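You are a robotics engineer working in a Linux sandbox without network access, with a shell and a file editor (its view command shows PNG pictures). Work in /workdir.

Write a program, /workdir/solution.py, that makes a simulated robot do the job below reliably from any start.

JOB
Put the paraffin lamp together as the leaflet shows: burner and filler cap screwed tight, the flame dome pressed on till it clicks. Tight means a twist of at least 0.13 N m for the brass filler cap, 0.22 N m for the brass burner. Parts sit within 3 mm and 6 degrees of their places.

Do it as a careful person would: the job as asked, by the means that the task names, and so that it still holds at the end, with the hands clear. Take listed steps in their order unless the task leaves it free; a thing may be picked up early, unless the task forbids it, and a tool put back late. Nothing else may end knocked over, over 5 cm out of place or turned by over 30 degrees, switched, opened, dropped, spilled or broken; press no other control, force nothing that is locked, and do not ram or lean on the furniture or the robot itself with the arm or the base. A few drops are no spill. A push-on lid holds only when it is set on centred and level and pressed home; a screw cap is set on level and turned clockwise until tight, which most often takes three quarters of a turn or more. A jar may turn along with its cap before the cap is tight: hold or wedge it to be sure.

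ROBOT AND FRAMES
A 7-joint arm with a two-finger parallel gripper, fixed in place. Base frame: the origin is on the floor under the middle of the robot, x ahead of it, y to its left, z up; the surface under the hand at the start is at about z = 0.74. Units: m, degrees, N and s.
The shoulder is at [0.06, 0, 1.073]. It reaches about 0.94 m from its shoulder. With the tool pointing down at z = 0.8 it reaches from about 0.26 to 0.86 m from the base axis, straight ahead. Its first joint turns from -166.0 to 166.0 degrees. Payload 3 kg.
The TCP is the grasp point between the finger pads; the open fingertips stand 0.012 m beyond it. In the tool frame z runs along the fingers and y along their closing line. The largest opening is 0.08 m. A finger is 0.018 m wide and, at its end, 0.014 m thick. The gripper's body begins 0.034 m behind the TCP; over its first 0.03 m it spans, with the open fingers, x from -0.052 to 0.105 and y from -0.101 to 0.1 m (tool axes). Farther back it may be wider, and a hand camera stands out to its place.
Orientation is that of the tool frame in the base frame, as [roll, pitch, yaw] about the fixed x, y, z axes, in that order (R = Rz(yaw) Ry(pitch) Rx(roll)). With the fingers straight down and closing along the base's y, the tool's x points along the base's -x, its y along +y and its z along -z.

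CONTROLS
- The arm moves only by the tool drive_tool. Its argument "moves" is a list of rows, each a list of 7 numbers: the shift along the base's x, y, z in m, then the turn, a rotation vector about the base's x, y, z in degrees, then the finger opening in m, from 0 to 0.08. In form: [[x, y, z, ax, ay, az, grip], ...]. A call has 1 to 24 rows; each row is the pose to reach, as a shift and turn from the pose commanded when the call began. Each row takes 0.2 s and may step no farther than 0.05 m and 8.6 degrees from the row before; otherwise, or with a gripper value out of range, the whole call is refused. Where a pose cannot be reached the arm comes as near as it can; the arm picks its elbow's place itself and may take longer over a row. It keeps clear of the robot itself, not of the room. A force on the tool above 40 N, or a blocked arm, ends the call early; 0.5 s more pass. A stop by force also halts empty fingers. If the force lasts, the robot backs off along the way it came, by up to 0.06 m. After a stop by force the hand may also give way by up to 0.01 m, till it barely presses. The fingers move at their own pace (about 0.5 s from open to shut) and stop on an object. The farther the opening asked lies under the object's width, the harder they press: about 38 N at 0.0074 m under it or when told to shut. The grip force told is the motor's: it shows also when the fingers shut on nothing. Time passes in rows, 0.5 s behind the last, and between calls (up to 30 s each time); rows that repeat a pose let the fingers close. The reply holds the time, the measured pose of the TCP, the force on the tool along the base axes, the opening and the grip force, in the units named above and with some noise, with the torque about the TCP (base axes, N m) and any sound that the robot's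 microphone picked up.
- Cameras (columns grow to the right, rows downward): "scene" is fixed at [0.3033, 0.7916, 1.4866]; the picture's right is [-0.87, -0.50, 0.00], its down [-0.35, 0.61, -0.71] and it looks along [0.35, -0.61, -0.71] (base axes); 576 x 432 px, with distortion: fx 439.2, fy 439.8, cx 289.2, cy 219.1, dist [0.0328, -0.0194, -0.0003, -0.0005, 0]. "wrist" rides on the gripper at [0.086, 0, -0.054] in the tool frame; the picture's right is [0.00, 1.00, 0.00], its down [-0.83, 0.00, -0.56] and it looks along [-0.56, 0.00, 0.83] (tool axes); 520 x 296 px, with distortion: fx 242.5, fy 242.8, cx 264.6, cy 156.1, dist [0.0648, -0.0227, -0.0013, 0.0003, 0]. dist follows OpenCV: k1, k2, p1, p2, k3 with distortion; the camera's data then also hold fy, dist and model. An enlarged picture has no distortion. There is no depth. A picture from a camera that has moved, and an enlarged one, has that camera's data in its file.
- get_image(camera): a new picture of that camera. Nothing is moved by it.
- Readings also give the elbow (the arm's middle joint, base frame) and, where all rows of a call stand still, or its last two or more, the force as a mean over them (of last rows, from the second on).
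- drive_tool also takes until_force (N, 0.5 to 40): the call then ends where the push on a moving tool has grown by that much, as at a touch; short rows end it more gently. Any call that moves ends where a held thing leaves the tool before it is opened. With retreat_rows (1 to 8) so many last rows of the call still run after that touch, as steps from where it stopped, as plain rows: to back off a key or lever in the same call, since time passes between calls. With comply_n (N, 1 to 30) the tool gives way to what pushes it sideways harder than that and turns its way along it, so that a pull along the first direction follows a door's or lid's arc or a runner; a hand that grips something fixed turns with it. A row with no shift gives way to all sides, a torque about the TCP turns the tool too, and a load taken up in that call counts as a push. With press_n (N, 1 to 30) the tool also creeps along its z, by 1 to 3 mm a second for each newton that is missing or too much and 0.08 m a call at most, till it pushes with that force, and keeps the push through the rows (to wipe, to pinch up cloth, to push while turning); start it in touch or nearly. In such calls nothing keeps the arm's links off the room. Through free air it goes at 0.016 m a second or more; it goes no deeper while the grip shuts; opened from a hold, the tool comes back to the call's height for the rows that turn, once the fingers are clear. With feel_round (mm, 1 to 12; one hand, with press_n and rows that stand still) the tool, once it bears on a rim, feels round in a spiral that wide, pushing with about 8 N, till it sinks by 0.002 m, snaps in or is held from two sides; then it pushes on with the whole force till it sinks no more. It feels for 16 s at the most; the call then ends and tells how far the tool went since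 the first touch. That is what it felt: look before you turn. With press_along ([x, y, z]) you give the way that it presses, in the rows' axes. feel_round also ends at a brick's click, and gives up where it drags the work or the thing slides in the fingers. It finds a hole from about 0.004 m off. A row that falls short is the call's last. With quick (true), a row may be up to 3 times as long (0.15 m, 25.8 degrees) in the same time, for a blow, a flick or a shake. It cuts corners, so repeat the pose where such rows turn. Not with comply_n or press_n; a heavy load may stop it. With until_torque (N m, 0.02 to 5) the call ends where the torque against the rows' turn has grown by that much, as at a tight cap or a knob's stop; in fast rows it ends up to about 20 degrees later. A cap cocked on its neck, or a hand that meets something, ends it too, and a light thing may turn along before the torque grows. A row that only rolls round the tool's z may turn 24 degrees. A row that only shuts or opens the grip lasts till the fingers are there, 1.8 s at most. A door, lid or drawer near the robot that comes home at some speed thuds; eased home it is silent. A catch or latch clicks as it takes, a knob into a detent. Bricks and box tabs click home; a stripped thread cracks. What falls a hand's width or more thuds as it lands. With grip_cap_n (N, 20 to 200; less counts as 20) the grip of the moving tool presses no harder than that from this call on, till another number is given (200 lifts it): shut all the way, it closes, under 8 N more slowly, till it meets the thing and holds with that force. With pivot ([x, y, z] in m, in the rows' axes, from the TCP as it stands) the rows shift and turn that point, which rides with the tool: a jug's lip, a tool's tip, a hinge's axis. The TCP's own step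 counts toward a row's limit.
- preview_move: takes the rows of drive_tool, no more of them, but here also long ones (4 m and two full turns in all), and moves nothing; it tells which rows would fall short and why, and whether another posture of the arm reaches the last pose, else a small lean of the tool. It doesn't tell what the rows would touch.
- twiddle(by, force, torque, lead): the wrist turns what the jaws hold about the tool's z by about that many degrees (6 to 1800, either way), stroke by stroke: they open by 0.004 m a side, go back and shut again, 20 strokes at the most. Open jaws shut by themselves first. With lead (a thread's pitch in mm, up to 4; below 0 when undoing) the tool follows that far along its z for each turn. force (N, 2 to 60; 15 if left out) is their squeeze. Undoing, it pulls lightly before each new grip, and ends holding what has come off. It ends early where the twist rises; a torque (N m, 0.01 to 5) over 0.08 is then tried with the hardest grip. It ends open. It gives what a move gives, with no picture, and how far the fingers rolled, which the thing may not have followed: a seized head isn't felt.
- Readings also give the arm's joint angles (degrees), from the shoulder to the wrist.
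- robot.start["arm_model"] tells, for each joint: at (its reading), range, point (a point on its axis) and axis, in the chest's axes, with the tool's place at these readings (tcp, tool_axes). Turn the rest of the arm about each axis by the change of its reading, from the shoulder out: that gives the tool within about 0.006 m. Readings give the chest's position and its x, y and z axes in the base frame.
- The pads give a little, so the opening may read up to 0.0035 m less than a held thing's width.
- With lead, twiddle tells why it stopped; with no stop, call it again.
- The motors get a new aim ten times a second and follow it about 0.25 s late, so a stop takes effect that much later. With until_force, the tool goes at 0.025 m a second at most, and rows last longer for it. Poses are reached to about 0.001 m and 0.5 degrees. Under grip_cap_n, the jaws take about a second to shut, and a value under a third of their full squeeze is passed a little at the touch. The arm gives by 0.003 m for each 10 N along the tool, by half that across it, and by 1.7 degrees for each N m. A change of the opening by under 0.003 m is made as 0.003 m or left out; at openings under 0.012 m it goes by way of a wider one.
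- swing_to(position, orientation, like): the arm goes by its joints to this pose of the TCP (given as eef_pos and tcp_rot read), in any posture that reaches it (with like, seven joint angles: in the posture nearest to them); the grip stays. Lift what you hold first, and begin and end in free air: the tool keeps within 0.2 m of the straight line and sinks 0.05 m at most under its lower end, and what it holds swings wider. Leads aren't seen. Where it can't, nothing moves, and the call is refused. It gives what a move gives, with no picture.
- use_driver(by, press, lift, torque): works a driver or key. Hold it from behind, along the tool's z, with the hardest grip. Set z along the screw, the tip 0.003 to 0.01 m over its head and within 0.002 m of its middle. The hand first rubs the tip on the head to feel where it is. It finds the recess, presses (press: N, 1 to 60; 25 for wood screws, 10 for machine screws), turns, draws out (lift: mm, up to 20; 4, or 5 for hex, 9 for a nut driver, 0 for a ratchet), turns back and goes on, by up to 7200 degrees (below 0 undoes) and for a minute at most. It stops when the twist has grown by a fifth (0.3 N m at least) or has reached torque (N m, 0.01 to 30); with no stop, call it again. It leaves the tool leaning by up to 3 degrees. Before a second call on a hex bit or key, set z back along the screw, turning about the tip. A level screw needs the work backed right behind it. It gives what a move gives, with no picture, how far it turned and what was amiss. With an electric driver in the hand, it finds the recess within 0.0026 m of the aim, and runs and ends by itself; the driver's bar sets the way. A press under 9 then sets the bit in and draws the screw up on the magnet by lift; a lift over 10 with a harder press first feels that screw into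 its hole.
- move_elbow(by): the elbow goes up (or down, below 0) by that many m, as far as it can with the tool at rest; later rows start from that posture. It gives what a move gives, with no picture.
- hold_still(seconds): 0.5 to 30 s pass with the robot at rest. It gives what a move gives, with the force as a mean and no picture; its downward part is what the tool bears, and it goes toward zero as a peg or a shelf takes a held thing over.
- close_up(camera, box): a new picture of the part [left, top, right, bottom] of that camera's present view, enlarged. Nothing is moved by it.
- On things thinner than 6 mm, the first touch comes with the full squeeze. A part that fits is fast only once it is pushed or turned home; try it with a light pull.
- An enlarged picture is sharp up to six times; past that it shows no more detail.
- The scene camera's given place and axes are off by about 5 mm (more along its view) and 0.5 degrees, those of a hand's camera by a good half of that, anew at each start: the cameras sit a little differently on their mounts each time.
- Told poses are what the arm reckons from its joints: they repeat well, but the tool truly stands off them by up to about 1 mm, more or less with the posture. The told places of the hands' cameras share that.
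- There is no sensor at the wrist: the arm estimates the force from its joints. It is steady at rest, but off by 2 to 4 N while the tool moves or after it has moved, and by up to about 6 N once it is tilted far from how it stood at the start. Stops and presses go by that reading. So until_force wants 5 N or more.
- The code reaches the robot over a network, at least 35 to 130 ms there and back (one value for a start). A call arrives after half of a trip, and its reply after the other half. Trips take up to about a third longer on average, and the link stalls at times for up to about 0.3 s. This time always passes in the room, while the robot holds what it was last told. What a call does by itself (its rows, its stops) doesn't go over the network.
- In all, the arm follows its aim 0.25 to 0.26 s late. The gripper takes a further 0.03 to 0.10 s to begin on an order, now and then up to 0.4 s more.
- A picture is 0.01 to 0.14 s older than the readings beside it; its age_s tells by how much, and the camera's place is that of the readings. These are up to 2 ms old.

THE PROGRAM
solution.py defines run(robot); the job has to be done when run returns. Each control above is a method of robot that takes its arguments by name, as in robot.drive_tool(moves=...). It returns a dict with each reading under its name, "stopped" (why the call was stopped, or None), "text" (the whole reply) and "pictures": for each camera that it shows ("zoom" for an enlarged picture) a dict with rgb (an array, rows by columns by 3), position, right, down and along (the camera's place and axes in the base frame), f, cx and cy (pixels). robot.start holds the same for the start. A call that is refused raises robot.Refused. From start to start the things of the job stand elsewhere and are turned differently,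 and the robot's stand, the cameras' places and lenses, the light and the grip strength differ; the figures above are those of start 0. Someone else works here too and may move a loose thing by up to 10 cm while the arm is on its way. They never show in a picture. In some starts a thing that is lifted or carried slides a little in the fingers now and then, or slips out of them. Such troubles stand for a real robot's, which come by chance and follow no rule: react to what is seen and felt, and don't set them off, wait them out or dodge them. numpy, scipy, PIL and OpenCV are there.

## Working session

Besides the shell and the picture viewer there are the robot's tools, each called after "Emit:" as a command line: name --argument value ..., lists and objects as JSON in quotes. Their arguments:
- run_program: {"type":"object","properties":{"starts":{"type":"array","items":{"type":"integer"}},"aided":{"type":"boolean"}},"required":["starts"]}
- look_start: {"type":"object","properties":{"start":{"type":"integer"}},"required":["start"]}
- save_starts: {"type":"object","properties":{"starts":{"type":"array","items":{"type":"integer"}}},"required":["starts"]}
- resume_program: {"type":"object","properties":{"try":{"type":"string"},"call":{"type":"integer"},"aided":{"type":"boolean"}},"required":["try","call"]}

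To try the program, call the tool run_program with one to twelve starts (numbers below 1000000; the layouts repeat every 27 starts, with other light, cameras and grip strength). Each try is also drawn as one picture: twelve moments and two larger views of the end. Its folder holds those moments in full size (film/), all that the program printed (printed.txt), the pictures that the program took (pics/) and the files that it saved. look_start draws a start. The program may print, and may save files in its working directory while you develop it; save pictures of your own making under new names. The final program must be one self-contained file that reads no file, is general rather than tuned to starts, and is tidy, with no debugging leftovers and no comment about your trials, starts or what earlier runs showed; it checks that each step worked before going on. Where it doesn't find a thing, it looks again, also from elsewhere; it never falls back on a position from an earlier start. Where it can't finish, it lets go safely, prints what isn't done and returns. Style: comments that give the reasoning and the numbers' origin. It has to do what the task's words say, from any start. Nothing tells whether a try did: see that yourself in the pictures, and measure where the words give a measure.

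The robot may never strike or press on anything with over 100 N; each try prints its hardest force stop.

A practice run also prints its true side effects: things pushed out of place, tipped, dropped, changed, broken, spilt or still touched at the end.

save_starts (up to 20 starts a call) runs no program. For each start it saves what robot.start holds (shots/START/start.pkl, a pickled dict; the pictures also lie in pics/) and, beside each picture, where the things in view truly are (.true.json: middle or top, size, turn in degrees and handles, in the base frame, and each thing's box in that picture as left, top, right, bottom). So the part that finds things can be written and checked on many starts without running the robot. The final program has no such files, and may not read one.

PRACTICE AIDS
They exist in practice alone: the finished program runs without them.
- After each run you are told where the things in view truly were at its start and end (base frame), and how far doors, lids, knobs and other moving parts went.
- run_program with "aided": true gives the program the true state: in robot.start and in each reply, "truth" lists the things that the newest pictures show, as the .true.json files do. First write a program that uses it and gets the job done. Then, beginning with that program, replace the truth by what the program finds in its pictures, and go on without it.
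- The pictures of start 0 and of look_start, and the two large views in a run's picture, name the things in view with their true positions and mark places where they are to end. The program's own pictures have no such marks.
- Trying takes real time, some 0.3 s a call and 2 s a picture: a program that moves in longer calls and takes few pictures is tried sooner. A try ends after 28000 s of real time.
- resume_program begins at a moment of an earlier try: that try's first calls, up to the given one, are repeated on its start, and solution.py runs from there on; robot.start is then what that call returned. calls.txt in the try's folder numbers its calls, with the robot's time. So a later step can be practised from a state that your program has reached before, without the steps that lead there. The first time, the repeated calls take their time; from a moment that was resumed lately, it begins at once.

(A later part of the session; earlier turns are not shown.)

```bash
cd /workdir && cat src/e_plan.py && cat src/f_job.py
```

```text
# ---------------------------------------------------------------------------------------------
# Planning

class Planner:
    """Chooses stances and paths that the arm reaches and that keep it clear of the things."""

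    def __init__(self, arm, kit):
        self.arm, self.kit, self.linkage = arm, kit, arm.linkage
        self.leaflet = None  # frame in the middle of its lower edge, x pointing to its back

    def gap(self, points, but=()):
        """Distance of the points from the things; each counts as solid down to the table."""
        gap = np.full(points.shape[:-1], 1.0, np.float32)
        for part in self.kit.placed(but=self.arm.held):
            if part in but:
                continue
            skin, middle = part.pose.out(part.shape.skin), part.middle
            aside = np.hypot(points[..., 0] - middle[0], points[..., 1] - middle[1])
            radii, tops = np.hypot(*(skin - middle)[:, :2].T), skin[:, 2]
            # Two columns: the thing up to where it narrows, and what stands out above that.
            shoulder = tops[radii > 0.7 * radii.max()].max()
            gap = np.minimum(gap, column_gap(aside - radii.max(), points[..., 2] - shoulder))
            if tops.max() > shoulder + MM:
                gap = np.minimum(gap, column_gap(aside - radii[tops > shoulder + MM].max(),
                                                 points[..., 2] - tops.max()))
        if self.leaflet is not None:
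            x, y, z = np.moveaxis(self.leaflet.into(points), -1, 0)
            face = unit(np.array([-LEAFLET[2], LEAFLET[0]]))
            gap = np.minimum(gap, np.maximum(np.maximum(face[0] * x + face[1] * z, z - LEAFLET[2]),
                                             np.abs(y) - LEAFLET[1] / 2))
        return gap

    def rate(self, stances, opening, but=(), in_hand=None):
        """For each stance: the least gap of hand, load and arm (-1 if out of reach), and a strain.

        The fingers may come near the things in `but`, and near the table.
        """
        angles, joints, met = self.linkage.solve(stances)
        gaps = np.full(len(stances), -1.0)
        if met.any():
            R, p, joints = attitude(stances[met]).transpose(0, 2, 1), stances[met, None, :3], joints[met]
            boxes = hand_boxes(opening)
            fingers, body = ((box_skin(b) @ R + p).astype(np.float32) for b in (boxes[:4], boxes[4:]))
            found = [self.gap(fingers, but), self.gap(body, but), body[..., 2] - TABLE]
            if in_hand is not None:
                found.append(self.gap(in_hand.out(self.arm.held.shape.skin) @ R + p, but))
            # The forearm and the wrist, as balls of 0.07 m.
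            elbow, wrist, flange = joints[:, 3:4], joints[:, 5:6], joints[:, 6:7] - 0.08 * R[:, 2:]
            share = np.linspace(0, 1, 7)[:, None]
            balls = np.concatenate([elbow + share * (wrist - elbow), (wrist + flange) / 2, flange], 1)
            found += [self.gap(balls) - 0.07, balls[..., 2] - TABLE - 0.07]
            gaps[met] = np.concatenate(found, 1).min(1)
        # An arm that is nearly straight or near a joint's end is less exact and less free.
        spare = np.minimum(angles - self.linkage.range[:, 0], self.linkage.range[:, 1] - angles).min(1)
        return gaps, np.maximum(0, 50 - angles[:, 3]) / 17 + np.maximum(0, 25 - spare) / 17

    def yaws(self, place, step=10):
        """The yaws that the wrist's last joint allows there."""
        return self.linkage.polar(place)[0] + np.arange(-110, 201, step)

    def choose(self, stances, cost, opening, lift, but=(), in_hand=None, least=3 * MM, want=0.02):
        """The index of the cheapest stance that is clear, also when raised by lift."""
        gaps, strain = self.rate(stances, opening, but, in_hand)
        cost = cost + strain + 4 * np.maximum(0, 1 - gaps / want) ** 2
        cost += np.abs(stances[:, 3] - self.arm.aim[3]) / 600
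        usable = np.flatnonzero(gaps > least)
        if len(usable) and lift:
            usable = usable[self.rate(raised(stances[usable], lift), opening, but, in_hand)[0] > least]
        return usable[cost[usable].argmin()] if len(usable) else None

    def sweep(self, place, opening, but):
        """The widest range of yaws, high end first, that the upright tool can roll through there."""
        yaws = self.yaws(place, 5)[::-1]
        stances = np.c_[np.tile(place, (len(yaws), 1)), yaws, np.zeros((len(yaws), 2))]
        clear = self.rate(stances, opening, but)[0] > 3 * MM
        runs = [yaws[list(run)] for free, run in
                itertools.groupby(range(len(yaws)), clear.__getitem__) if free]
        run = max(runs, key=len, default=[])
        if len(run) < 8:
            raise Trouble("the hand has no room to turn")
        return run[0], run[-1]

    def route(self, goal):
        """A path to the goal: up, around the shoulder at the lowest clear height, and down."""
        start, shoulder = self.arm.aim, self.linkage.shoulder
        (a0, a1), (r0, r1) = self.linkage.polar(np.array([start, goal]))
        count = 2 + int(np.linalg.norm(goal[:2] - start[:2]) / 0.025 + abs(goal[3] - start[3]) / 12)
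        share = np.linspace(0, 1, count)
        best = None
        for extra, inward in itertools.product(np.arange(0, 0.33, 0.02), (0, 0.04)):
            path = start + share[:, None] * (goal - start)
            angle = np.radians(a0 + share * (a1 - a0))
            radius = r0 + share * (r1 - r0) - inward * np.minimum(1, 3 * np.sin(np.pi * share))
            path[:, 0] = shoulder[0] + radius * np.cos(angle)
            path[:, 1] = shoulder[1] + radius * np.sin(angle)
            path[:, 2] = np.maximum(path[:, 2], min(start[2], goal[2]) + extra)
            gap = self.rate(path, max(self.arm.grip, self.arm.opening), in_hand=self.arm.in_hand)[0].min()
            if best is None or gap > best[0] + MM:
                best = gap, path
            if gap > 0.022:
                break
        if best[0] < 2 * MM:
            raise Trouble("there is no clear way for the arm")
        return np.vstack([best[1], goal])


def column_gap(aside, above):
    return np.hypot(np.maximum(aside, 0), np.maximum(above, 0)) + np.minimum(np.maximum(aside, above), 0)


LEAFLET = np.array([0.193, 0.42, 0.265])  # its depth, width and height as it stands



# ---------------------------------------------------------------------------------------------
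# The job

LEVEL = np.zeros(3)
PITCH = 1.5 * MM


class Job:
    def __init__(self, robot):
        self.robot = robot
        self.kit = Kit()
        self.arm = Arm(robot)
        self.eyes = Eyes(robot, self.arm)
        self.planner = Planner(self.arm, self.kit)

    def travel(self, goal):
        if not self.arm.follow(self.planner.route(goal)):
            raise Trouble("the arm was stopped on its way: " + self.arm.reply["stopped"])
        self.arm.trim()
        self.arm.lift_elbow()

    def viewpoint(self, target, distance, bearing=0, tilt=0, slant=(0, 0)):
        """Brings the wrist camera to look at the target, as near as can be to the way asked."""
        wanted = self.arm.linkage.polar(target)[0] + bearing
        options = grid(self.planner.yaws(target, 20), [-20, -10, 0, 10, 20, 30], [0, 0.02, 0.05, 0.1, 0.16])
        stances = np.zeros((len(options), 6))
        stances[:, 3], stances[:, 5] = options[:, 0], -options[:, 1]
        mount = self.eyes.mount
        spot = mount.out(turn([*slant, 0])[:, 2] * (distance + options[:, 2:]))
        stances[:, :3] = target - (attitude(stances) @ spot[..., None])[..., 0]
        cost = abs(options[:, 0] - wanted) / 40 + abs(options[:, 1] - tilt) / 15 + options[:, 2] / 0.04
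        best = self.planner.choose(stances, cost, OPEN, 0, in_hand=self.arm.in_hand, least=0.012, want=0.015)
        if best is None:
            raise Trouble("the camera cannot be brought to look there")
        self.travel(stances[best])

    def measure(self, part, within, view=None):
        """Measures a part that stands within so many metres of where it is thought to be."""
        view = view or self.eyes.zoom(part.pose.out(part.shape.skin), within + 2 * MM)
        pose, share = fit(part.shape, part.pose, Pose(part.middle), [view],
                          [within, within, 0, 0, 0, 0], [within, within, 0, 0, 0, 0],
                          self.kit.placed(but=part))
        dbg('measure', part.name, mm(pose.p), 'moved', mm(pose.p - part.pose.p), 'share %.2f' % share, tru(part))
        if share > 0.35:
            part.pose = pose
        return share > 0.35

    def inspect(self, part):
        view = self.eyes.zoom(part.pose.out(part.shape.skin), 0.008)
        pose, share = fit(part.shape, part.pose, Pose(part.middle), [view],
                          [1 * MM, 1 * MM, 4 * MM, 3, 3, 0], [1 * MM, 1 * MM, 6 * MM, 0, 0, 0],
                          self.kit.placed(but=part))
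        dbg('inspect', part.name, mm(pose.p), 'off', mm(pose.p - part.pose.p), 'tilt %.1f share %.2f' % (pose.tilt, share), tru(part))
        return pose

    def calibrate(self):
        tank, filler = self.kit.tank, self.kit.filler
        views = []
        for bearing, tilt, distance, slant in (
                (0, -20, 0.25, (0, 0)), (-90, 0, 0.15, (0, 20)), (-90, 0, 0.125, (-16, 0)),
                (0, 20, 0.15, (0, 0)), (90, 0, 0.15, (0, 20)), (90, 0, 0.125, (-16, 0)),
                (180, 0, 0.15, (0, 0))):
            self.viewpoint(tank.pose.p + UP * 0.09, distance, bearing, tilt, slant)
            views.append(self.eyes.zoom(tank.pose.out(Shape.ring(0.07, 0.08, 12)[0]), 0.006))
            for part, z in ((tank, 0.087), (filler, 0.007)):
                views.append(self.eyes.zoom(part.pose.out(Shape.ring(0.013, z, 8)[0]), 0.01))
        share = self.eyes.calibrate([tank, filler], views)
        d = self.eyes.told_mount.inverse() * self.eyes.mount
        dbg('calibrated %.2f' % share, np.round((self.eyes.mount.p - self.eyes.told_mount.p) * 1000, 2).tolist(), np.round(Rotation.from_matrix(d.R).as_rotvec(degrees=True), 2).tolist(), tank.pose.p * 1000, filler.pose.p * 1000)
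        for part in self.kit.order:
            part.pose = Pose(np.r_[part.pose.p[:2], tank.pose.p[2] + part.rest])

    def grasps(self, part):
        """Candidate stances for gripping the part, and their costs."""
        kit = self.kit
        tilts = [-60] if part is kit.shade else [0, 4, -4, 8, -8, 13, -13, -19, -25, -32, -40]
        options = grid(self.planner.yaws(part.pose.p), tilts, sorted({-part.side, part.side}))
        stances = np.zeros((len(options), 6))
        stances[:, 3], stances[:, 5] = options[:, 0], -options[:, 1]
        R, tilt = attitude(stances), np.radians(np.abs(options[:, 1]))
        height = part.low + PAD * (np.cos(tilt) + np.sin(tilt))
        stances[:, :3] = part.pose.p + UP * height[:, None] - R @ PAD_MIDDLE + R[..., 1] * options[:, 2:]
        return stances, np.abs(options[:, 1]) / (4 if part.shape.height < 0.01 else 12)

    def pick(self, part):
        arm = self.arm
        opening = min(part.width + 0.014, OPEN)
        stances, cost = self.grasps(part)
        lift = part.shape.height - part.low + 0.04
        best = self.planner.choose(stances, cost, opening, lift, but=[part])
        if best is None:
            raise Trouble("no grip")
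        offset = stances[best] - np.r_[part.pose.p, LEVEL]
        dbg('grasp', part.name, mm(stances[best]))
        arm.grip = OPEN
        self.travel(raised(stances[best], lift))
        if not (self.measure(part, 0.008) and self.measure(part, 0.001)):
            raise Trouble("not seen")
        stance = offset + np.r_[part.pose.p, LEVEL]
        arm.grip = opening
        arm.go(raised(stance, part.shape.height - part.low + 0.008), 0.015)
        arm.trim()
        if not arm.feel(raised(stance, 0.004), 0.005, 8):
            raise Trouble("touch")
        if part.low < MM:
            arm.feel(raised(stance, -0.003), 0.7 * MM, 5)
            dbg('touch at', mm(arm.stance - stance))
            arm.go(np.r_[stance[:2], arm.stance[2] + 0.3 * MM, stance[3:]])
        else:
            arm.feel(stance)
        self.measure(part, 0.001)
        arm.fingers(part.width - part.squeeze)
        dbg('gripped', arm.opening * 1000, arm.reply['gripper_force'], mm(arm.stance - stance))
        view = self.eyes.zoom(part.pose.out(part.shape.skin), 0.005)
        self.measure(part, 0.001, view)
        arm.held, arm.in_hand = part, view.tool.inverse() * part.pose
        self.seen = self.fit_held(view, arm.in_hand)[0]
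        dbg('in hand', mm(arm.in_hand.p), 'seen', mm(self.seen.p - arm.in_hand.p), swing(arm.in_hand.axis, self.seen.axis))
        if not arm.go(raised(arm.aim, 0.04), 0.012):
            raise Trouble("lost")
        arm.trim()
        self.measure_held()

    def fit_held(self, view, guess, search=(0,) * 6):
        pose, share = fit(self.arm.held.shape, view.tool * guess, view.tool * Pose(PAD_MIDDLE), [view],
                          [2 * MM, 0.5 * MM, 2 * MM, 1, 3, 0], search)
        return view.tool.inverse() * pose, share

    def measure_held(self):
        arm, part = self.arm, self.arm.held
        view = self.eyes.zoom(part.pose.out(part.shape.skin), 0.005)
        seen, share = self.fit_held(view, self.seen, [3 * MM, 0, 3 * MM, 0, 5, 0])
        change = seen * self.seen.inverse()
        points = view.outline(part.shape, view.tool * self.seen)[0]
        moved = view.project(view.tool.out(change.out(view.tool.into(points)))) - view.project(points)
        moved = np.sqrt((moved ** 2).sum(1).mean()) / view.scale(part.middle)
        dbg('held', part.name, mm(seen.p - self.seen.p), swing(self.seen.axis, seen.axis), 'moved %.2f share %.2f' % (moved * 1000, share), 'o %.1f' % (arm.opening * 1000), mm(part.middle[:2]), '%.1f' % (part.pose.p[2] * 1000), tru(part))
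        if share > 0.3 and moved > 0.4 * MM:
            dbg('SLID')
            self.seen, arm.in_hand = seen, change * arm.in_hand
            part.pose = arm.tool * arm.in_hand
        return share > 0.3

    def upright(self, foot, yaws):
        """Stances that hold the part upright with its foot at that point."""
        stances = np.zeros((len(yaws), 6))
        stances[:, 3], stances[:, 4:] = yaws, swing(DOWN @ self.arm.in_hand.axis, UP)[:2]
        stances[:, :3] = foot - attitude(stances) @ self.arm.in_hand.p
        return stances

    def base_of(self, part):
        kit = self.kit
        return {kit.red: kit.filler, kit.cap: kit.filler, kit.wick: kit.tank, kit.cork: kit.tank,
                kit.burner: kit.tank, kit.ring: kit.burner, kit.holder: kit.burner,
                kit.dome: kit.burner, kit.chimney: kit.holder, kit.shade: kit.ring}[part]

    def seat_of(self, part):
        base = self.base_of(part)
        return base.pose.p + UP * (part.seat - base.seat)

    def height_left(self, part):
        """How far a part on its neck still stands over its seat."""
        view = self.eyes.zoom(part.pose.out(part.shape.skin), 0.005)
        pose, share = fit(part.shape, part.pose, Pose(part.middle), [view],
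                          [0.15 * MM, 0.15 * MM, 3 * MM, 0, 0, 0], [0, 0, 3 * MM, 0, 0, 0])
        part.pose = Pose(np.r_[part.pose.p[:2], pose.p[2]])
        dbg('left %.2f' % ((pose.p[2] - self.seat_of(part)[2]) * 1000), mm(pose.p - part.pose.p), 'share %.2f' % share, tru(part), tru(self.kit.tank))
        return pose.p[2] - self.seat_of(part)[2]

    def screw(self, part):
        arm, kit = self.arm, self.kit
        over = lambda low: part.pose.p + UP * (low + TIP)
        opening = part.width + 0.008
        high, low = self.planner.sweep(self.seat_of(part) + UP * (part.low + TIP), opening, [part, kit.tank, kit.filler, kit.red, kit.wick, kit.cork])
        dbg('sweep', high, low)
        left = self.height_left(part)
        arm.grip = opening
        arm.go(np.r_[over(part.low), arm.aim[3], 0, 0], 0.01)
        for _ in range(10):
            arc = min(high - low, left / PITCH * 360 + 40)
            arm.send(arm.rolls(low + arc))
            arm.go(np.r_[over(part.low), arm.aim[3], 0, 0], 0.01)
            arm.fingers(part.width - 0.004)
            r = arm.press(5, [arm.aim] * 3 + list(arm.rolls(low)))
            dbg('stroke %.0f' % arc, mm(arm.stance[:3] - over(part.low)), r['force'], r['gripper_force'])
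            arm.fingers(opening)
            left = self.height_left(part)
            if left < 0.3 * MM:
                break
        checkpoint(self, 'down ' + part.name)
        width, tips = (0.025, part.low) if part is kit.cap else (0.042, 0.011)
        arm.fingers(width + 0.008)
        high, low = self.planner.sweep(over(tips), width + 0.014, [part, kit.tank, kit.wick, kit.cork] + [kit.red, kit.filler] * (part is kit.cap))
        dbg('sweep', high, low)
        for _ in range(4):
            arm.go(np.r_[over(max(tips, part.low)), arm.aim[3], 0, 0], 0.01)
            arm.send(arm.rolls(high))
            arm.go(np.r_[over(tips), high, 0, 0], 0.01)
            r = arm.take_over(self.robot.twiddle(by=min(high - low, 80), force=30, torque=0.19 if part is kit.cap else 0.3, lead=PITCH / MM))
            arm.grip = arm.opening
            dbg('twiddled', mm(arm.stance - np.r_[over(tips), high, 0, 0]), tru(part), tru(kit.tank))
            if 'rose' in r['text']:
                break
        arm.go(raised(arm.aim, 0.055), 0.015)
        arm.trim()
        arm.fingers(OPEN)
        part.pose = Pose(self.seat_of(part))
        self.inspect(part)

    def place(self, part):
        arm, kit = self.arm, self.kit
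        base = self.base_of(part)
        lamp = [p for p in kit.all if p.fitted]
        drop = {kit.cork: 0.004, kit.cap: 0.0035, kit.burner: 0.0035}.get(part, -0.001)
        depth = part.entry - part.seat
        stances = self.upright(self.seat_of(part), self.planner.yaws(base.pose.p))
        best = self.planner.choose(stances, np.abs(stances[:, 3] - arm.linkage.polar(base.pose.p)[0] - 45) / 300, arm.opening + 0.008, depth + 0.025, but=lamp)
        if best is None:
            raise Trouble("no place")
        yaw = [stances[best, 3]]
        self.travel(raised(stances[best], depth + 0.025))
        self.measure_held()
        if base is kit.tank:
            view = self.eyes.zoom(base.pose.out(Shape.ring(0.013, 0.087, 8)[0]), 0.014)
            self.measure(base, 0.004, view=view)
        else:
            self.measure(base, 0.004)
        stance = self.upright(self.seat_of(part), yaw)[0]
        arm.go(raised(stance, depth + 0.004), 0.01)
        arm.trim()
        dbg('over', mm(arm.stance - arm.aim), tru(part), tru(base))
        ok = arm.feel(raised(stance, drop), 0.0015)
        dbg('down', ok, mm(arm.stance - stance), arm.reply['force'], tru(part))
        if arm.stance[2] > stance[2] + drop + 0.002:
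            arm.press(8)
            dbg('pressed', mm(arm.stance - stance), arm.reply['force'], tru(part))
        arm.held = arm.in_hand = None
        arm.fingers(part.width + 0.006)
        part.pose, part.fitted = Pose(self.seat_of(part)), True
        arm.go(raised(arm.aim, part.shape.height - part.low + 0.045 + (0.05 if part in (kit.shade, kit.cork) else 0)), 0.015)
        arm.trim()
        arm.fingers(OPEN)
        pose = self.inspect(part)
        if part in (kit.cap, kit.burner):
            part.pose = Pose(np.r_[part.pose.p[:2], pose.p[2]])
            self.screw(part)
        if part is kit.dome:
            arm.fingers(0)
            top = np.r_[self.seat_of(part) + UP * (0.022 + TIP), arm.aim[3], 0, 0]
            arm.go(raised(top, 0.005), 0.01)
            arm.send([raised(top, z) for z in np.linspace(0.004, -0.012, 16)], until_force=28)
            dbg('pressed', mm(arm.stance - top), arm.reply['force'])
            arm.go(raised(top, 0.05), 0.01)
            arm.fingers(OPEN)
            self.inspect(part)


def run(robot):
    job = Job(robot)
    kit = job.kit
    T = {t['name']: t for t in robot.start['truth']}
    names = dict(tank='paraffin lamp tank', red='small red washer', cap='brass filler cap', wick='wick tube', cork='cork washer', burner='brass burner', ring='shade ring', holder='chimney holder', dome='steel flame dome', chimney='glass chimney', shade='lamp shade', block='wick block')
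    for k, n in names.items():
        if n in T:
            getattr(kit, k).pose = Pose(T[n]['centre'][:2] + [T[n]['foot_top_z'][0]])
    a = np.radians(T['paraffin lamp tank']['yaw'])
    kit.filler.pose = Pose(kit.tank.pose.p + [0.053 * np.cos(a), 0.053 * np.sin(a), 0.08])
    kit.tank.fitted = kit.filler.fitted = True
    job.planner.leaflet = Pose([0.875, 0.327, TABLE])
    if not restore(job):
        job.calibrate()
    for part in kit.order:
        if not part.fitted:
            checkpoint(job, part.name)
            job.pick(part)
            job.place(part)
```

```bash
cd /workdir && tail -n 50 solution.py && cat dev/hooks.py && cat dev/off.py dev/mont.py dev/show.sh dev/ba2.py && ls runs shots/0 && cat shots/0/*.true.json | head -c 6000
```

```text
        for extra, inward in itertools.product(np.arange(0, 0.33, 0.02), (0, 0.04)):
            path = start + share[:, None] * (goal - start)
            angle = np.radians(a0 + share * (a1 - a0))
            radius = r0 + share * (r1 - r0) - inward * np.minimum(1, 3 * np.sin(np.pi * share))
            path[:, 0] = shoulder[0] + radius * np.cos(angle)
            path[:, 1] = shoulder[1] + radius * np.sin(angle)
            path[:, 2] = np.maximum(path[:, 2], min(start[2], goal[2]) + extra)
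            gap = self.rate(path, max(self.arm.grip, self.arm.opening), in_hand=self.arm.in_hand)[0].min()
            if best is None or gap > best[0] + MM:
                best = gap, path
            if gap > 0.022:
                break
        if best[0] < 2 * MM:
            raise Trouble("there is no clear way for the arm")
        return np.vstack([best[1], goal])


def column_gap(aside, above):
    return np.hypot(np.maximum(aside, 0), np.maximum(above, 0)) + np.minimum(np.maximum(aside, above), 0)


LEAFLET = np.array([0.193, 0.42, 0.265])  # its depth, width and height as it stands


import pickle
def run(robot):
    arm=Arm(robot); kit=Kit(); eyes=Eyes(robot,arm); pl=Planner(arm,kit)
    c=eyes.told(eyes.lenses['scene']); q=c.p+c.axis*(TABLE-c.p[2])/c.axis[2]
    b0=arm.linkage.polar(q)[0]
    views=[]; T={}
    def keep(tag,v):
        ok,j=cv2.imencode('.png',v.rgb)
        views.append((tag,dict(png=j,f=v.f,cx=v.centre[0],cy=v.centre[1]),(v.camera.p,v.camera.R),None if v.tool is None else (v.tool.p,v.tool.R)))
    offs=[-30,0,30]
    if arm.linkage.polar(arm.tool.p)[0]>b0: offs=offs[::-1]
    arm.go(np.r_[arm.aim[:2],1.16,arm.aim[3:]])
    for k,o in enumerate(offs):
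        a=np.radians(b0+o)
        st=np.r_[arm.linkage.shoulder[:2]+0.5*np.array([np.cos(a),np.sin(a)]),1.16,b0+o,0,12]
        arm.go(st); arm.send([arm.aim])
        for t in arm.reply.get('truth',[]): T[t['name']]=t
        keep(('wrist',k,'all'),eyes.take('wrist'))
        for i in range(3):
            for j in range(3):
                keep(('wrist',k,(i,j)),eyes.take('wrist',[i*160,j*91,i*160+200,j*91+114]))
        if k!=1: keep(('scene',k,'all'),eyes.take('scene'))
        r=robot.hold_still(seconds=0.5)
        for t in r.get('truth',[]): T[t['name']]=t
    for t in robot.start['truth']: T.setdefault(t['name'],t)
    pickle.dump((views,T),open('survey.pkl','wb'))

# ======== development hooks (not part of the program) ========
import pickle, os, sys, time
np.set_printoptions(suppress=True, precision=1, linewidth=200)
_fit = fit
_N = [0]
def _overlay(shape, pose, views, others, text):
    for v in views:
        im = np.ascontiguousarray(v.rgb.copy())
        pts, _ = v.outline(shape, pose, others)
        for u in v.project(pts):
            cv2.circle(im, (int(round(u[0])), int(round(u[1]))), 0, (0, 255, 255), -1)
        cv2.putText(im, text, (4, 14), 0, 0.45, (255, 255, 0), 1)
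        os.makedirs('ov', exist_ok=True)
        _N[0] += 1
        cv2.imwrite('ov/%03d.jpg' % _N[0], im[..., ::-1], [1, 92])
def fit(shape, pose, about, views, sigma, search=(0,) * 6, others=()):
    out = _fit(shape, pose, about, views, sigma, search, others)
    if sys._getframe(1).f_code.co_name not in QUIET:
        _overlay(shape, out[0], views, others, '%d %s %.2f' % (_N[0] + 1, sys._getframe(1).f_code.co_name, out[1]))
    return out
QUIET = set()
class Rec:
    def __init__(s, robot):
        s.r = robot; s.start = robot.start; s.Refused = robot.Refused; s.log = [('start', {}, robot.start)]
    def __getattr__(s, name):
        def call(**kw):
            r = getattr(s.r, name)(**kw)
            s.log.append((name, kw, r))
            extra = [l for l in r['text'].split('\n') if l.split(':')[0] not in KNOWN and 'times; it has' not in l and l != 'taken']
            if extra or name in ('twiddle',):
                print('      #%d %s t=%s p=%s F=%s M=%s o=%s g=%s | %s' % (len(s.log) - 1, name, r.get('time'), r.get('eef_pos'), r.get('force'), r.get('moment'), r.get('opening'), r.get('gripper_force'), ' / '.join(extra).replace('; the commanded pose now lies on the row\'s line, as far along as the tool got', '')))
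            return r
        return call
KNOWN = {'stops so far', 'time', 'eef_pos', 'tcp_rot', 'force', 'moment', 'opening', 'gripper_force', 'joint angles', 'elbow', "joints allow a turn about the tool's z of", 'chest position', 'chest axes', 'mean force'}
TN = {'tank': 'paraffin lamp tank', 'red washer': 'small red washer', 'filler cap': 'brass filler cap', 'burner': 'brass burner', 'flame dome': 'steel flame dome', 'shade': 'lamp shade'}
def tru(part):
    for n, kw, r in REC.log[::-1]:
        if 'truth' in r:
            for t in r['truth']:
                if t['name'] == TN.get(part.name, part.name):
                    return 'TRUE %s y%.0f t%.0f z%.0f' % ([round(c * 1000) for c in t['centre'][:2]], t['yaw'], t['tilt'], t['foot_top_z'][0] * 1000)
            return 'TRUE ?'
    return ''
def mm(s):
    return np.asarray(s) * np.array([1000, 1000, 1000, 1, 1, 1])[:len(s)]
def dbg(*a):
    print('   ', '[#%d ov%d]' % (len(REC.log) - 1, _N[0]), *a)
def checkpoint(job, name):
    P = lambda q: None if q is None else (q.p, q.R)
    st = dict(start=REC.start, mount=P(job.eyes.mount), leaflet=P(job.planner.leaflet), aim=job.arm.aim, grip=job.arm.grip,
              parts=[(P(p.pose), {k: v for k, v in p.__dict__.items() if k in KEEP}) for p in job.kit.all], call=CALL0 + len(REC.log) - 1)
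    pickle.dump(st, open('ck_%s.pkl' % name.replace(' ', '_'), 'wb'))
    print('== %s  call %d  t=%s' % (name, st['call'], job.arm.reply['time']))
KEEP = {'fitted'}
CK, CALL0 = None, 0
def restore(job):
    if CK is None:
        return False
    P = lambda q: None if q is None else Pose(*q)
    job.eyes.mount, job.planner.leaflet = P(CK['mount']), P(CK['leaflet'])
    for p, (pose, d) in zip(job.kit.all, CK['parts']):
        p.pose = P(pose); p.__dict__.update(d)
    job.arm.take_over(REC.r.drive_tool(moves=[[0, 0, 0, 0, 0, 0, CK['grip']]]))
    job.arm.aim, job.arm.grip = CK['aim'], CK['grip']
    return True
_run = run
def run(robot):
    global REC, CK, CALL0
    REC = Rec(robot)
    if robot.start['time'] > 0:
        CK = pickle.load(open(open('/workdir/dev/resume.txt').read().strip(), 'rb'))
        REC.start, CALL0 = CK['start'], CK['call'] + 1
    t0 = time.time(); c0 = time.process_time()
    try:
        _run(REC)
    finally:
        print('real %.0f s, cpu %.0f s' % (time.time() - t0, time.process_time() - c0))
        for n, kw, r in REC.log[1:]:
            for p in r.get('pictures', {}).values():
                p['rgb'] = None
        pickle.dump(REC.log, open('rec.pkl', 'wb'))
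        print('\n' * 3000)
"""offline access to the program's classes and to a run's pictures"""
import glob, pickle, json, os, sys
import numpy as np
from PIL import Image
G={}
def load_src():
    src=''.join(open(f).read() for f in sorted(glob.glob('/workdir/src/*.py')))
    exec(compile(src,'SRC','exec'),G); return G
def run_pics(run):
    """[(call, picture dict with rgb, kw, opening)]"""
    log=pickle.load(open(run+'/rec.pkl','rb'))
    files=sorted(glob.glob(run+'/pics/*_zoom.png'))
    zs=[];op=0.08
    for i,(n,kw,r) in enumerate(log):
        op=r.get('opening',op)
        if n=='close_up': zs.append((i,r['pictures']['zoom'],kw,op))
    assert len(files)==len(zs),(len(files),len(zs))
    for f,z in zip(files,zs): z[1]['rgb']=np.array(Image.open(f).convert('RGB'))
    return log,zs
import sys, numpy as np
from PIL import Image, ImageDraw
def mont(files, cols, out, scale=1.0, labels=None):
    ims=[Image.open(f).convert('RGB') if isinstance(f,str) else Image.fromarray(f) for f in files]
    ims=[i.resize((int(i.width*scale),int(i.height*scale)),Image.LANCZOS) for i in ims]
    w=max(i.width for i in ims);h=max(i.height for i in ims)
    rows=(len(ims)+cols-1)//cols
    M=Image.new('RGB',(w*cols,h*rows))
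    for k,i in enumerate(ims):
        M.paste(i,((k%cols)*w,(k//cols)*h))
        lab = labels[k] if labels else (files[k] if isinstance(files[k],str) else str(k))
        ImageDraw.Draw(M).text(((k%cols)*w+3,(k//cols)*h+3),str(lab)[-40:],fill=(255,255,0))
    M.save(out)
if __name__=='__main__':
    mont(sys.argv[4:],int(sys.argv[2]),sys.argv[1],float(sys.argv[3]))
#!/bin/bash
# last run's (or given run's) printed text, compact
d=${1:-$(ls -d /workdir/runs/* | tail -1)}
sed -e 's/  */ /g' -e 's/\[ /[/g' -e 's/ \]/]/g' $d/printed.txt | grep -v "^$" | cut -c1-${2:-190}
import sys; sys.path.insert(0,'/workdir/dev')
from off import *
globals().update(load_src())
np.set_printoptions(suppress=True,precision=2,linewidth=200)
kit=Kit(); views=[]
for run,last in (('runs/010_start0',25),('runs/011_start0',25),('runs/012_start0',28)):
    log,zs=run_pics(run); st=log[0][2]
    tool0=Pose(st['eef_pos'],Rotation.from_euler('xyz',st['tcp_rot'],degrees=True).as_matrix())
    tm=tool0.inverse()*Eyes.told(st['pictures']['wrist'])
    for i,p,kw,op in zs:
        if i<=last:
            tool=Eyes.told(p)*tm.inverse(); views.append(View(p,tool*tm,tool,op))
print(len(views))
m0=Pose(tm.p+np.array([1.5,-0.3,0.6])*MM, tm.R@turn([-0.2,0.4,0.05]))
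parts=[kit.tank,kit.filler]
P=[np.array([577.2,149.9,740.0])*MM,np.array([622.5,122.5,820])*MM]
groups={}
def gid(k,r,z,shape):
    for c in shape.circles:
        if abs(c[0]-r)<2e-5 and abs(c[1]-z)<2e-5: return (k,'c',round(c[0]*1e3,2),round(c[1]*1e3,2))
    for (r0,z0),(r1,z1) in zip(shape.start,shape.end):
        if z0<z<z1 and abs(r0+(r1-r0)*(z-z0)/(z1-z0)-r)<1e-4: return (k,'s',round(r0*1e3,2),round(z0*1e3,2))
    return (k,'?',0,0)
NV=len(views); NG=40
n=12+2*NG+3*NV
sigma=np.r_[[4*MM]*3,[.5]*3,[10*MM]*6,[0.4*MM]*2*NG,[0.12*MM]*3*NV]
x=np.zeros(n)
for it in range(7):
    mount=m0.moved(x[:6],m0); rows=[]
    for vi,v in enumerate(views):
        v.camera=Pose(v.tool.p+x[12+2*NG+3*vi:][:3],v.tool.R)*mount
        for k,part in enumerate(parts):
            pose=Pose(P[k]+x[6+3*k:9+3*k])
            pts,tan=v.outline(part.shape,pose)
            if not len(pts): continue
            loc=pose.into(pts); r=np.hypot(loc[:,0],loc[:,1]); rad=np.c_[loc[:,:2]/r[:,None],0*r]
            g=np.array([groups.setdefault(gid(k,a,b,part.shape),len(groups)) for a,b in zip(r,loc[:,2])])
            pts=pts+rad*x[12+2*g][:,None]+UP*x[13+2*g][:,None]
            off,w,pull=v.edges(pts,tan,8 if it<2 else 3)
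            J=np.zeros((len(pts),n)); J[:,:6]=-leverage(pull,pts,v.tool*m0); J[:,6+3*k:9+3*k]=pull
            J[np.arange(len(g)),12+2*g]=(pull*rad).sum(1); J[np.arange(len(g)),13+2*g]=pull[:,2]
            J[:,12+2*NG+3*vi:][:,:3]=-pull
            rows.append(np.c_[J,off,w,g])
    rows=np.vstack(rows); x+=adjust(rows[:,:n],rows[:,n],rows[:,n+1],sigma,x)
print('mount',(mount.p-tm.p)*1e3,Rotation.from_matrix((tm.inverse()*mount).R).as_rotvec(degrees=True))
print((P[0]+x[6:9])*1e3,(P[1]+x[9:12])*1e3)
for key,g in groups.items():
    s=rows[:,-1]==g
    print(key,'n',s.sum(),'dr,dz',x[12+2*g:14+2*g]*1e3,'w %.2f inl %.2f'%(rows[s,n+1].mean(),(abs(rows[s,n])<1).mean()))
print('view shifts rms',np.sqrt((x[12+2*NG:]**2).mean())*1e3)
runs:
002_start0
003_start0
004_start0
005_start0
006_start0
007_start12
007_start7
008_start0
009_start0
010_start0
011_start0
012_start0
013_start0
014_start0
015_start0
016_start0
017_start0
017_start5

shots/0:
pics
start.pklcat: 'shots/0/*.true.json': No such file or directory
```

```bash
cd /workdir && sed -i 's/shoulder\[:2\]+0.5\*np.array/shoulder[:2]+0.45*np.array/' solution.py && grep -n "0.45\*np" solution.py && cp solution.py dev/survey_solution.py && cat shots/0/pics/*scene*.true.json | head -c 5000
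```

```text
828:        st=np.r_[arm.linkage.shoulder[:2]+0.45*np.array([np.cos(a),np.sin(a)]),1.16,b0+o,0,12]
{"time_s": 0.0, "things": [{"name": "paraffin lamp tank", "centre": [0.576, 0.15, 0.787], "size": [0.141, 0.141, 0.094], "yaw": -31.0, "tilt": 0, "foot_top_z": [0.74, 0.834], "box": [294, 189, 359, 256]}, {"name": "small red washer", "centre": [0.79, -0.194, 0.742], "size": [0.027, 0.027, 0.004], "yaw": 175.0, "tilt": 0, "foot_top_z": [0.74, 0.744], "box": [308, 130, 317, 136]}, {"name": "wick tube", "centre": [0.744, 0.155, 0.777], "size": [0.022, 0.022, 0.075], "yaw": 153.0, "tilt": 0, "foot_top_z": [0.74, 0.815], "box": [256, 186, 266, 211]}, {"name": "cork washer", "centre": [0.546, -0.006, 0.756], "size": [0.042, 0.042, 0.004], "yaw": -119.0, "tilt": 0, "foot_top_z": [0.754, 0.758], "box": [356, 189, 373, 201]}, {"name": "shade ring", "centre": [0.819, -0.036, 0.747], "size": [0.138, 0.138, 0.014], "yaw": -170.0, "tilt": 0, "foot_top_z": [0.74, 0.754], "box": [251, 140, 301, 175]}, {"name": "chimney holder", "centre": [0.506, 0.504, 0.748], "size": [0.056, 0.056, 0.016], "yaw": 43.0, "tilt": 0, "foot_top_z": [0.74, 0.756], "box": [252, 358, 285, 394]}, {"name": "glass chimney", "centre": [0.768, 0.318, 0.81], "size": [0.054, 0.053, 0.14], "yaw": 162.0, "tilt": 0, "foot_top_z": [0.74, 0.88], "box": [196, 199, 224, 258]}, {"name": "lamp shade", "centre": [0.572, -0.291, 0.789], "size": [0.13, 0.13, 0.098], "yaw": -150.0, "tilt": 0, "foot_top_z": [0.74, 0.838], "box": [372, 103, 419, 152]}, {"name": "brass filler cap", "centre": [0.666, -0.118, 0.748], "size": [0.025, 0.025, 0.016], "yaw": -85.0, "tilt": 0, "foot_top_z": [0.74, 0.756], "box": [335, 153, 345, 163]}, {"name": "brass burner", "centre": [0.676, 0.44, 0.757], "size": [0.042, 0.042, 0.034], "yaw":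 -138.0, "tilt": 0, "foot_top_z": [0.74, 0.774], "box": [202, 294, 224, 318]}, {"name": "steel flame dome", "centre": [0.8, 0.166, 0.751], "size": [0.032, 0.032, 0.022], "yaw": 50.0, "tilt": 0, "foot_top_z": [0.74, 0.762], "box": [234, 195, 247, 209]}, {"name": "wick block", "centre": [0.58, 0.3, 0.763], "size": [0.052, 0.052, 0.046], "yaw": -90.0, "tilt": 0, "foot_top_z": [0.74, 0.786], "box": [278, 256, 304, 290]}, {"name": "washer board", "centre": [0.533, -0.028, 0.747], "size": [0.11, 0.056, 0.014], "yaw": -119.0, "tilt": 0, "foot_top_z": [0.74, 0.754], "box": [348, 181, 396, 210]}]}
```

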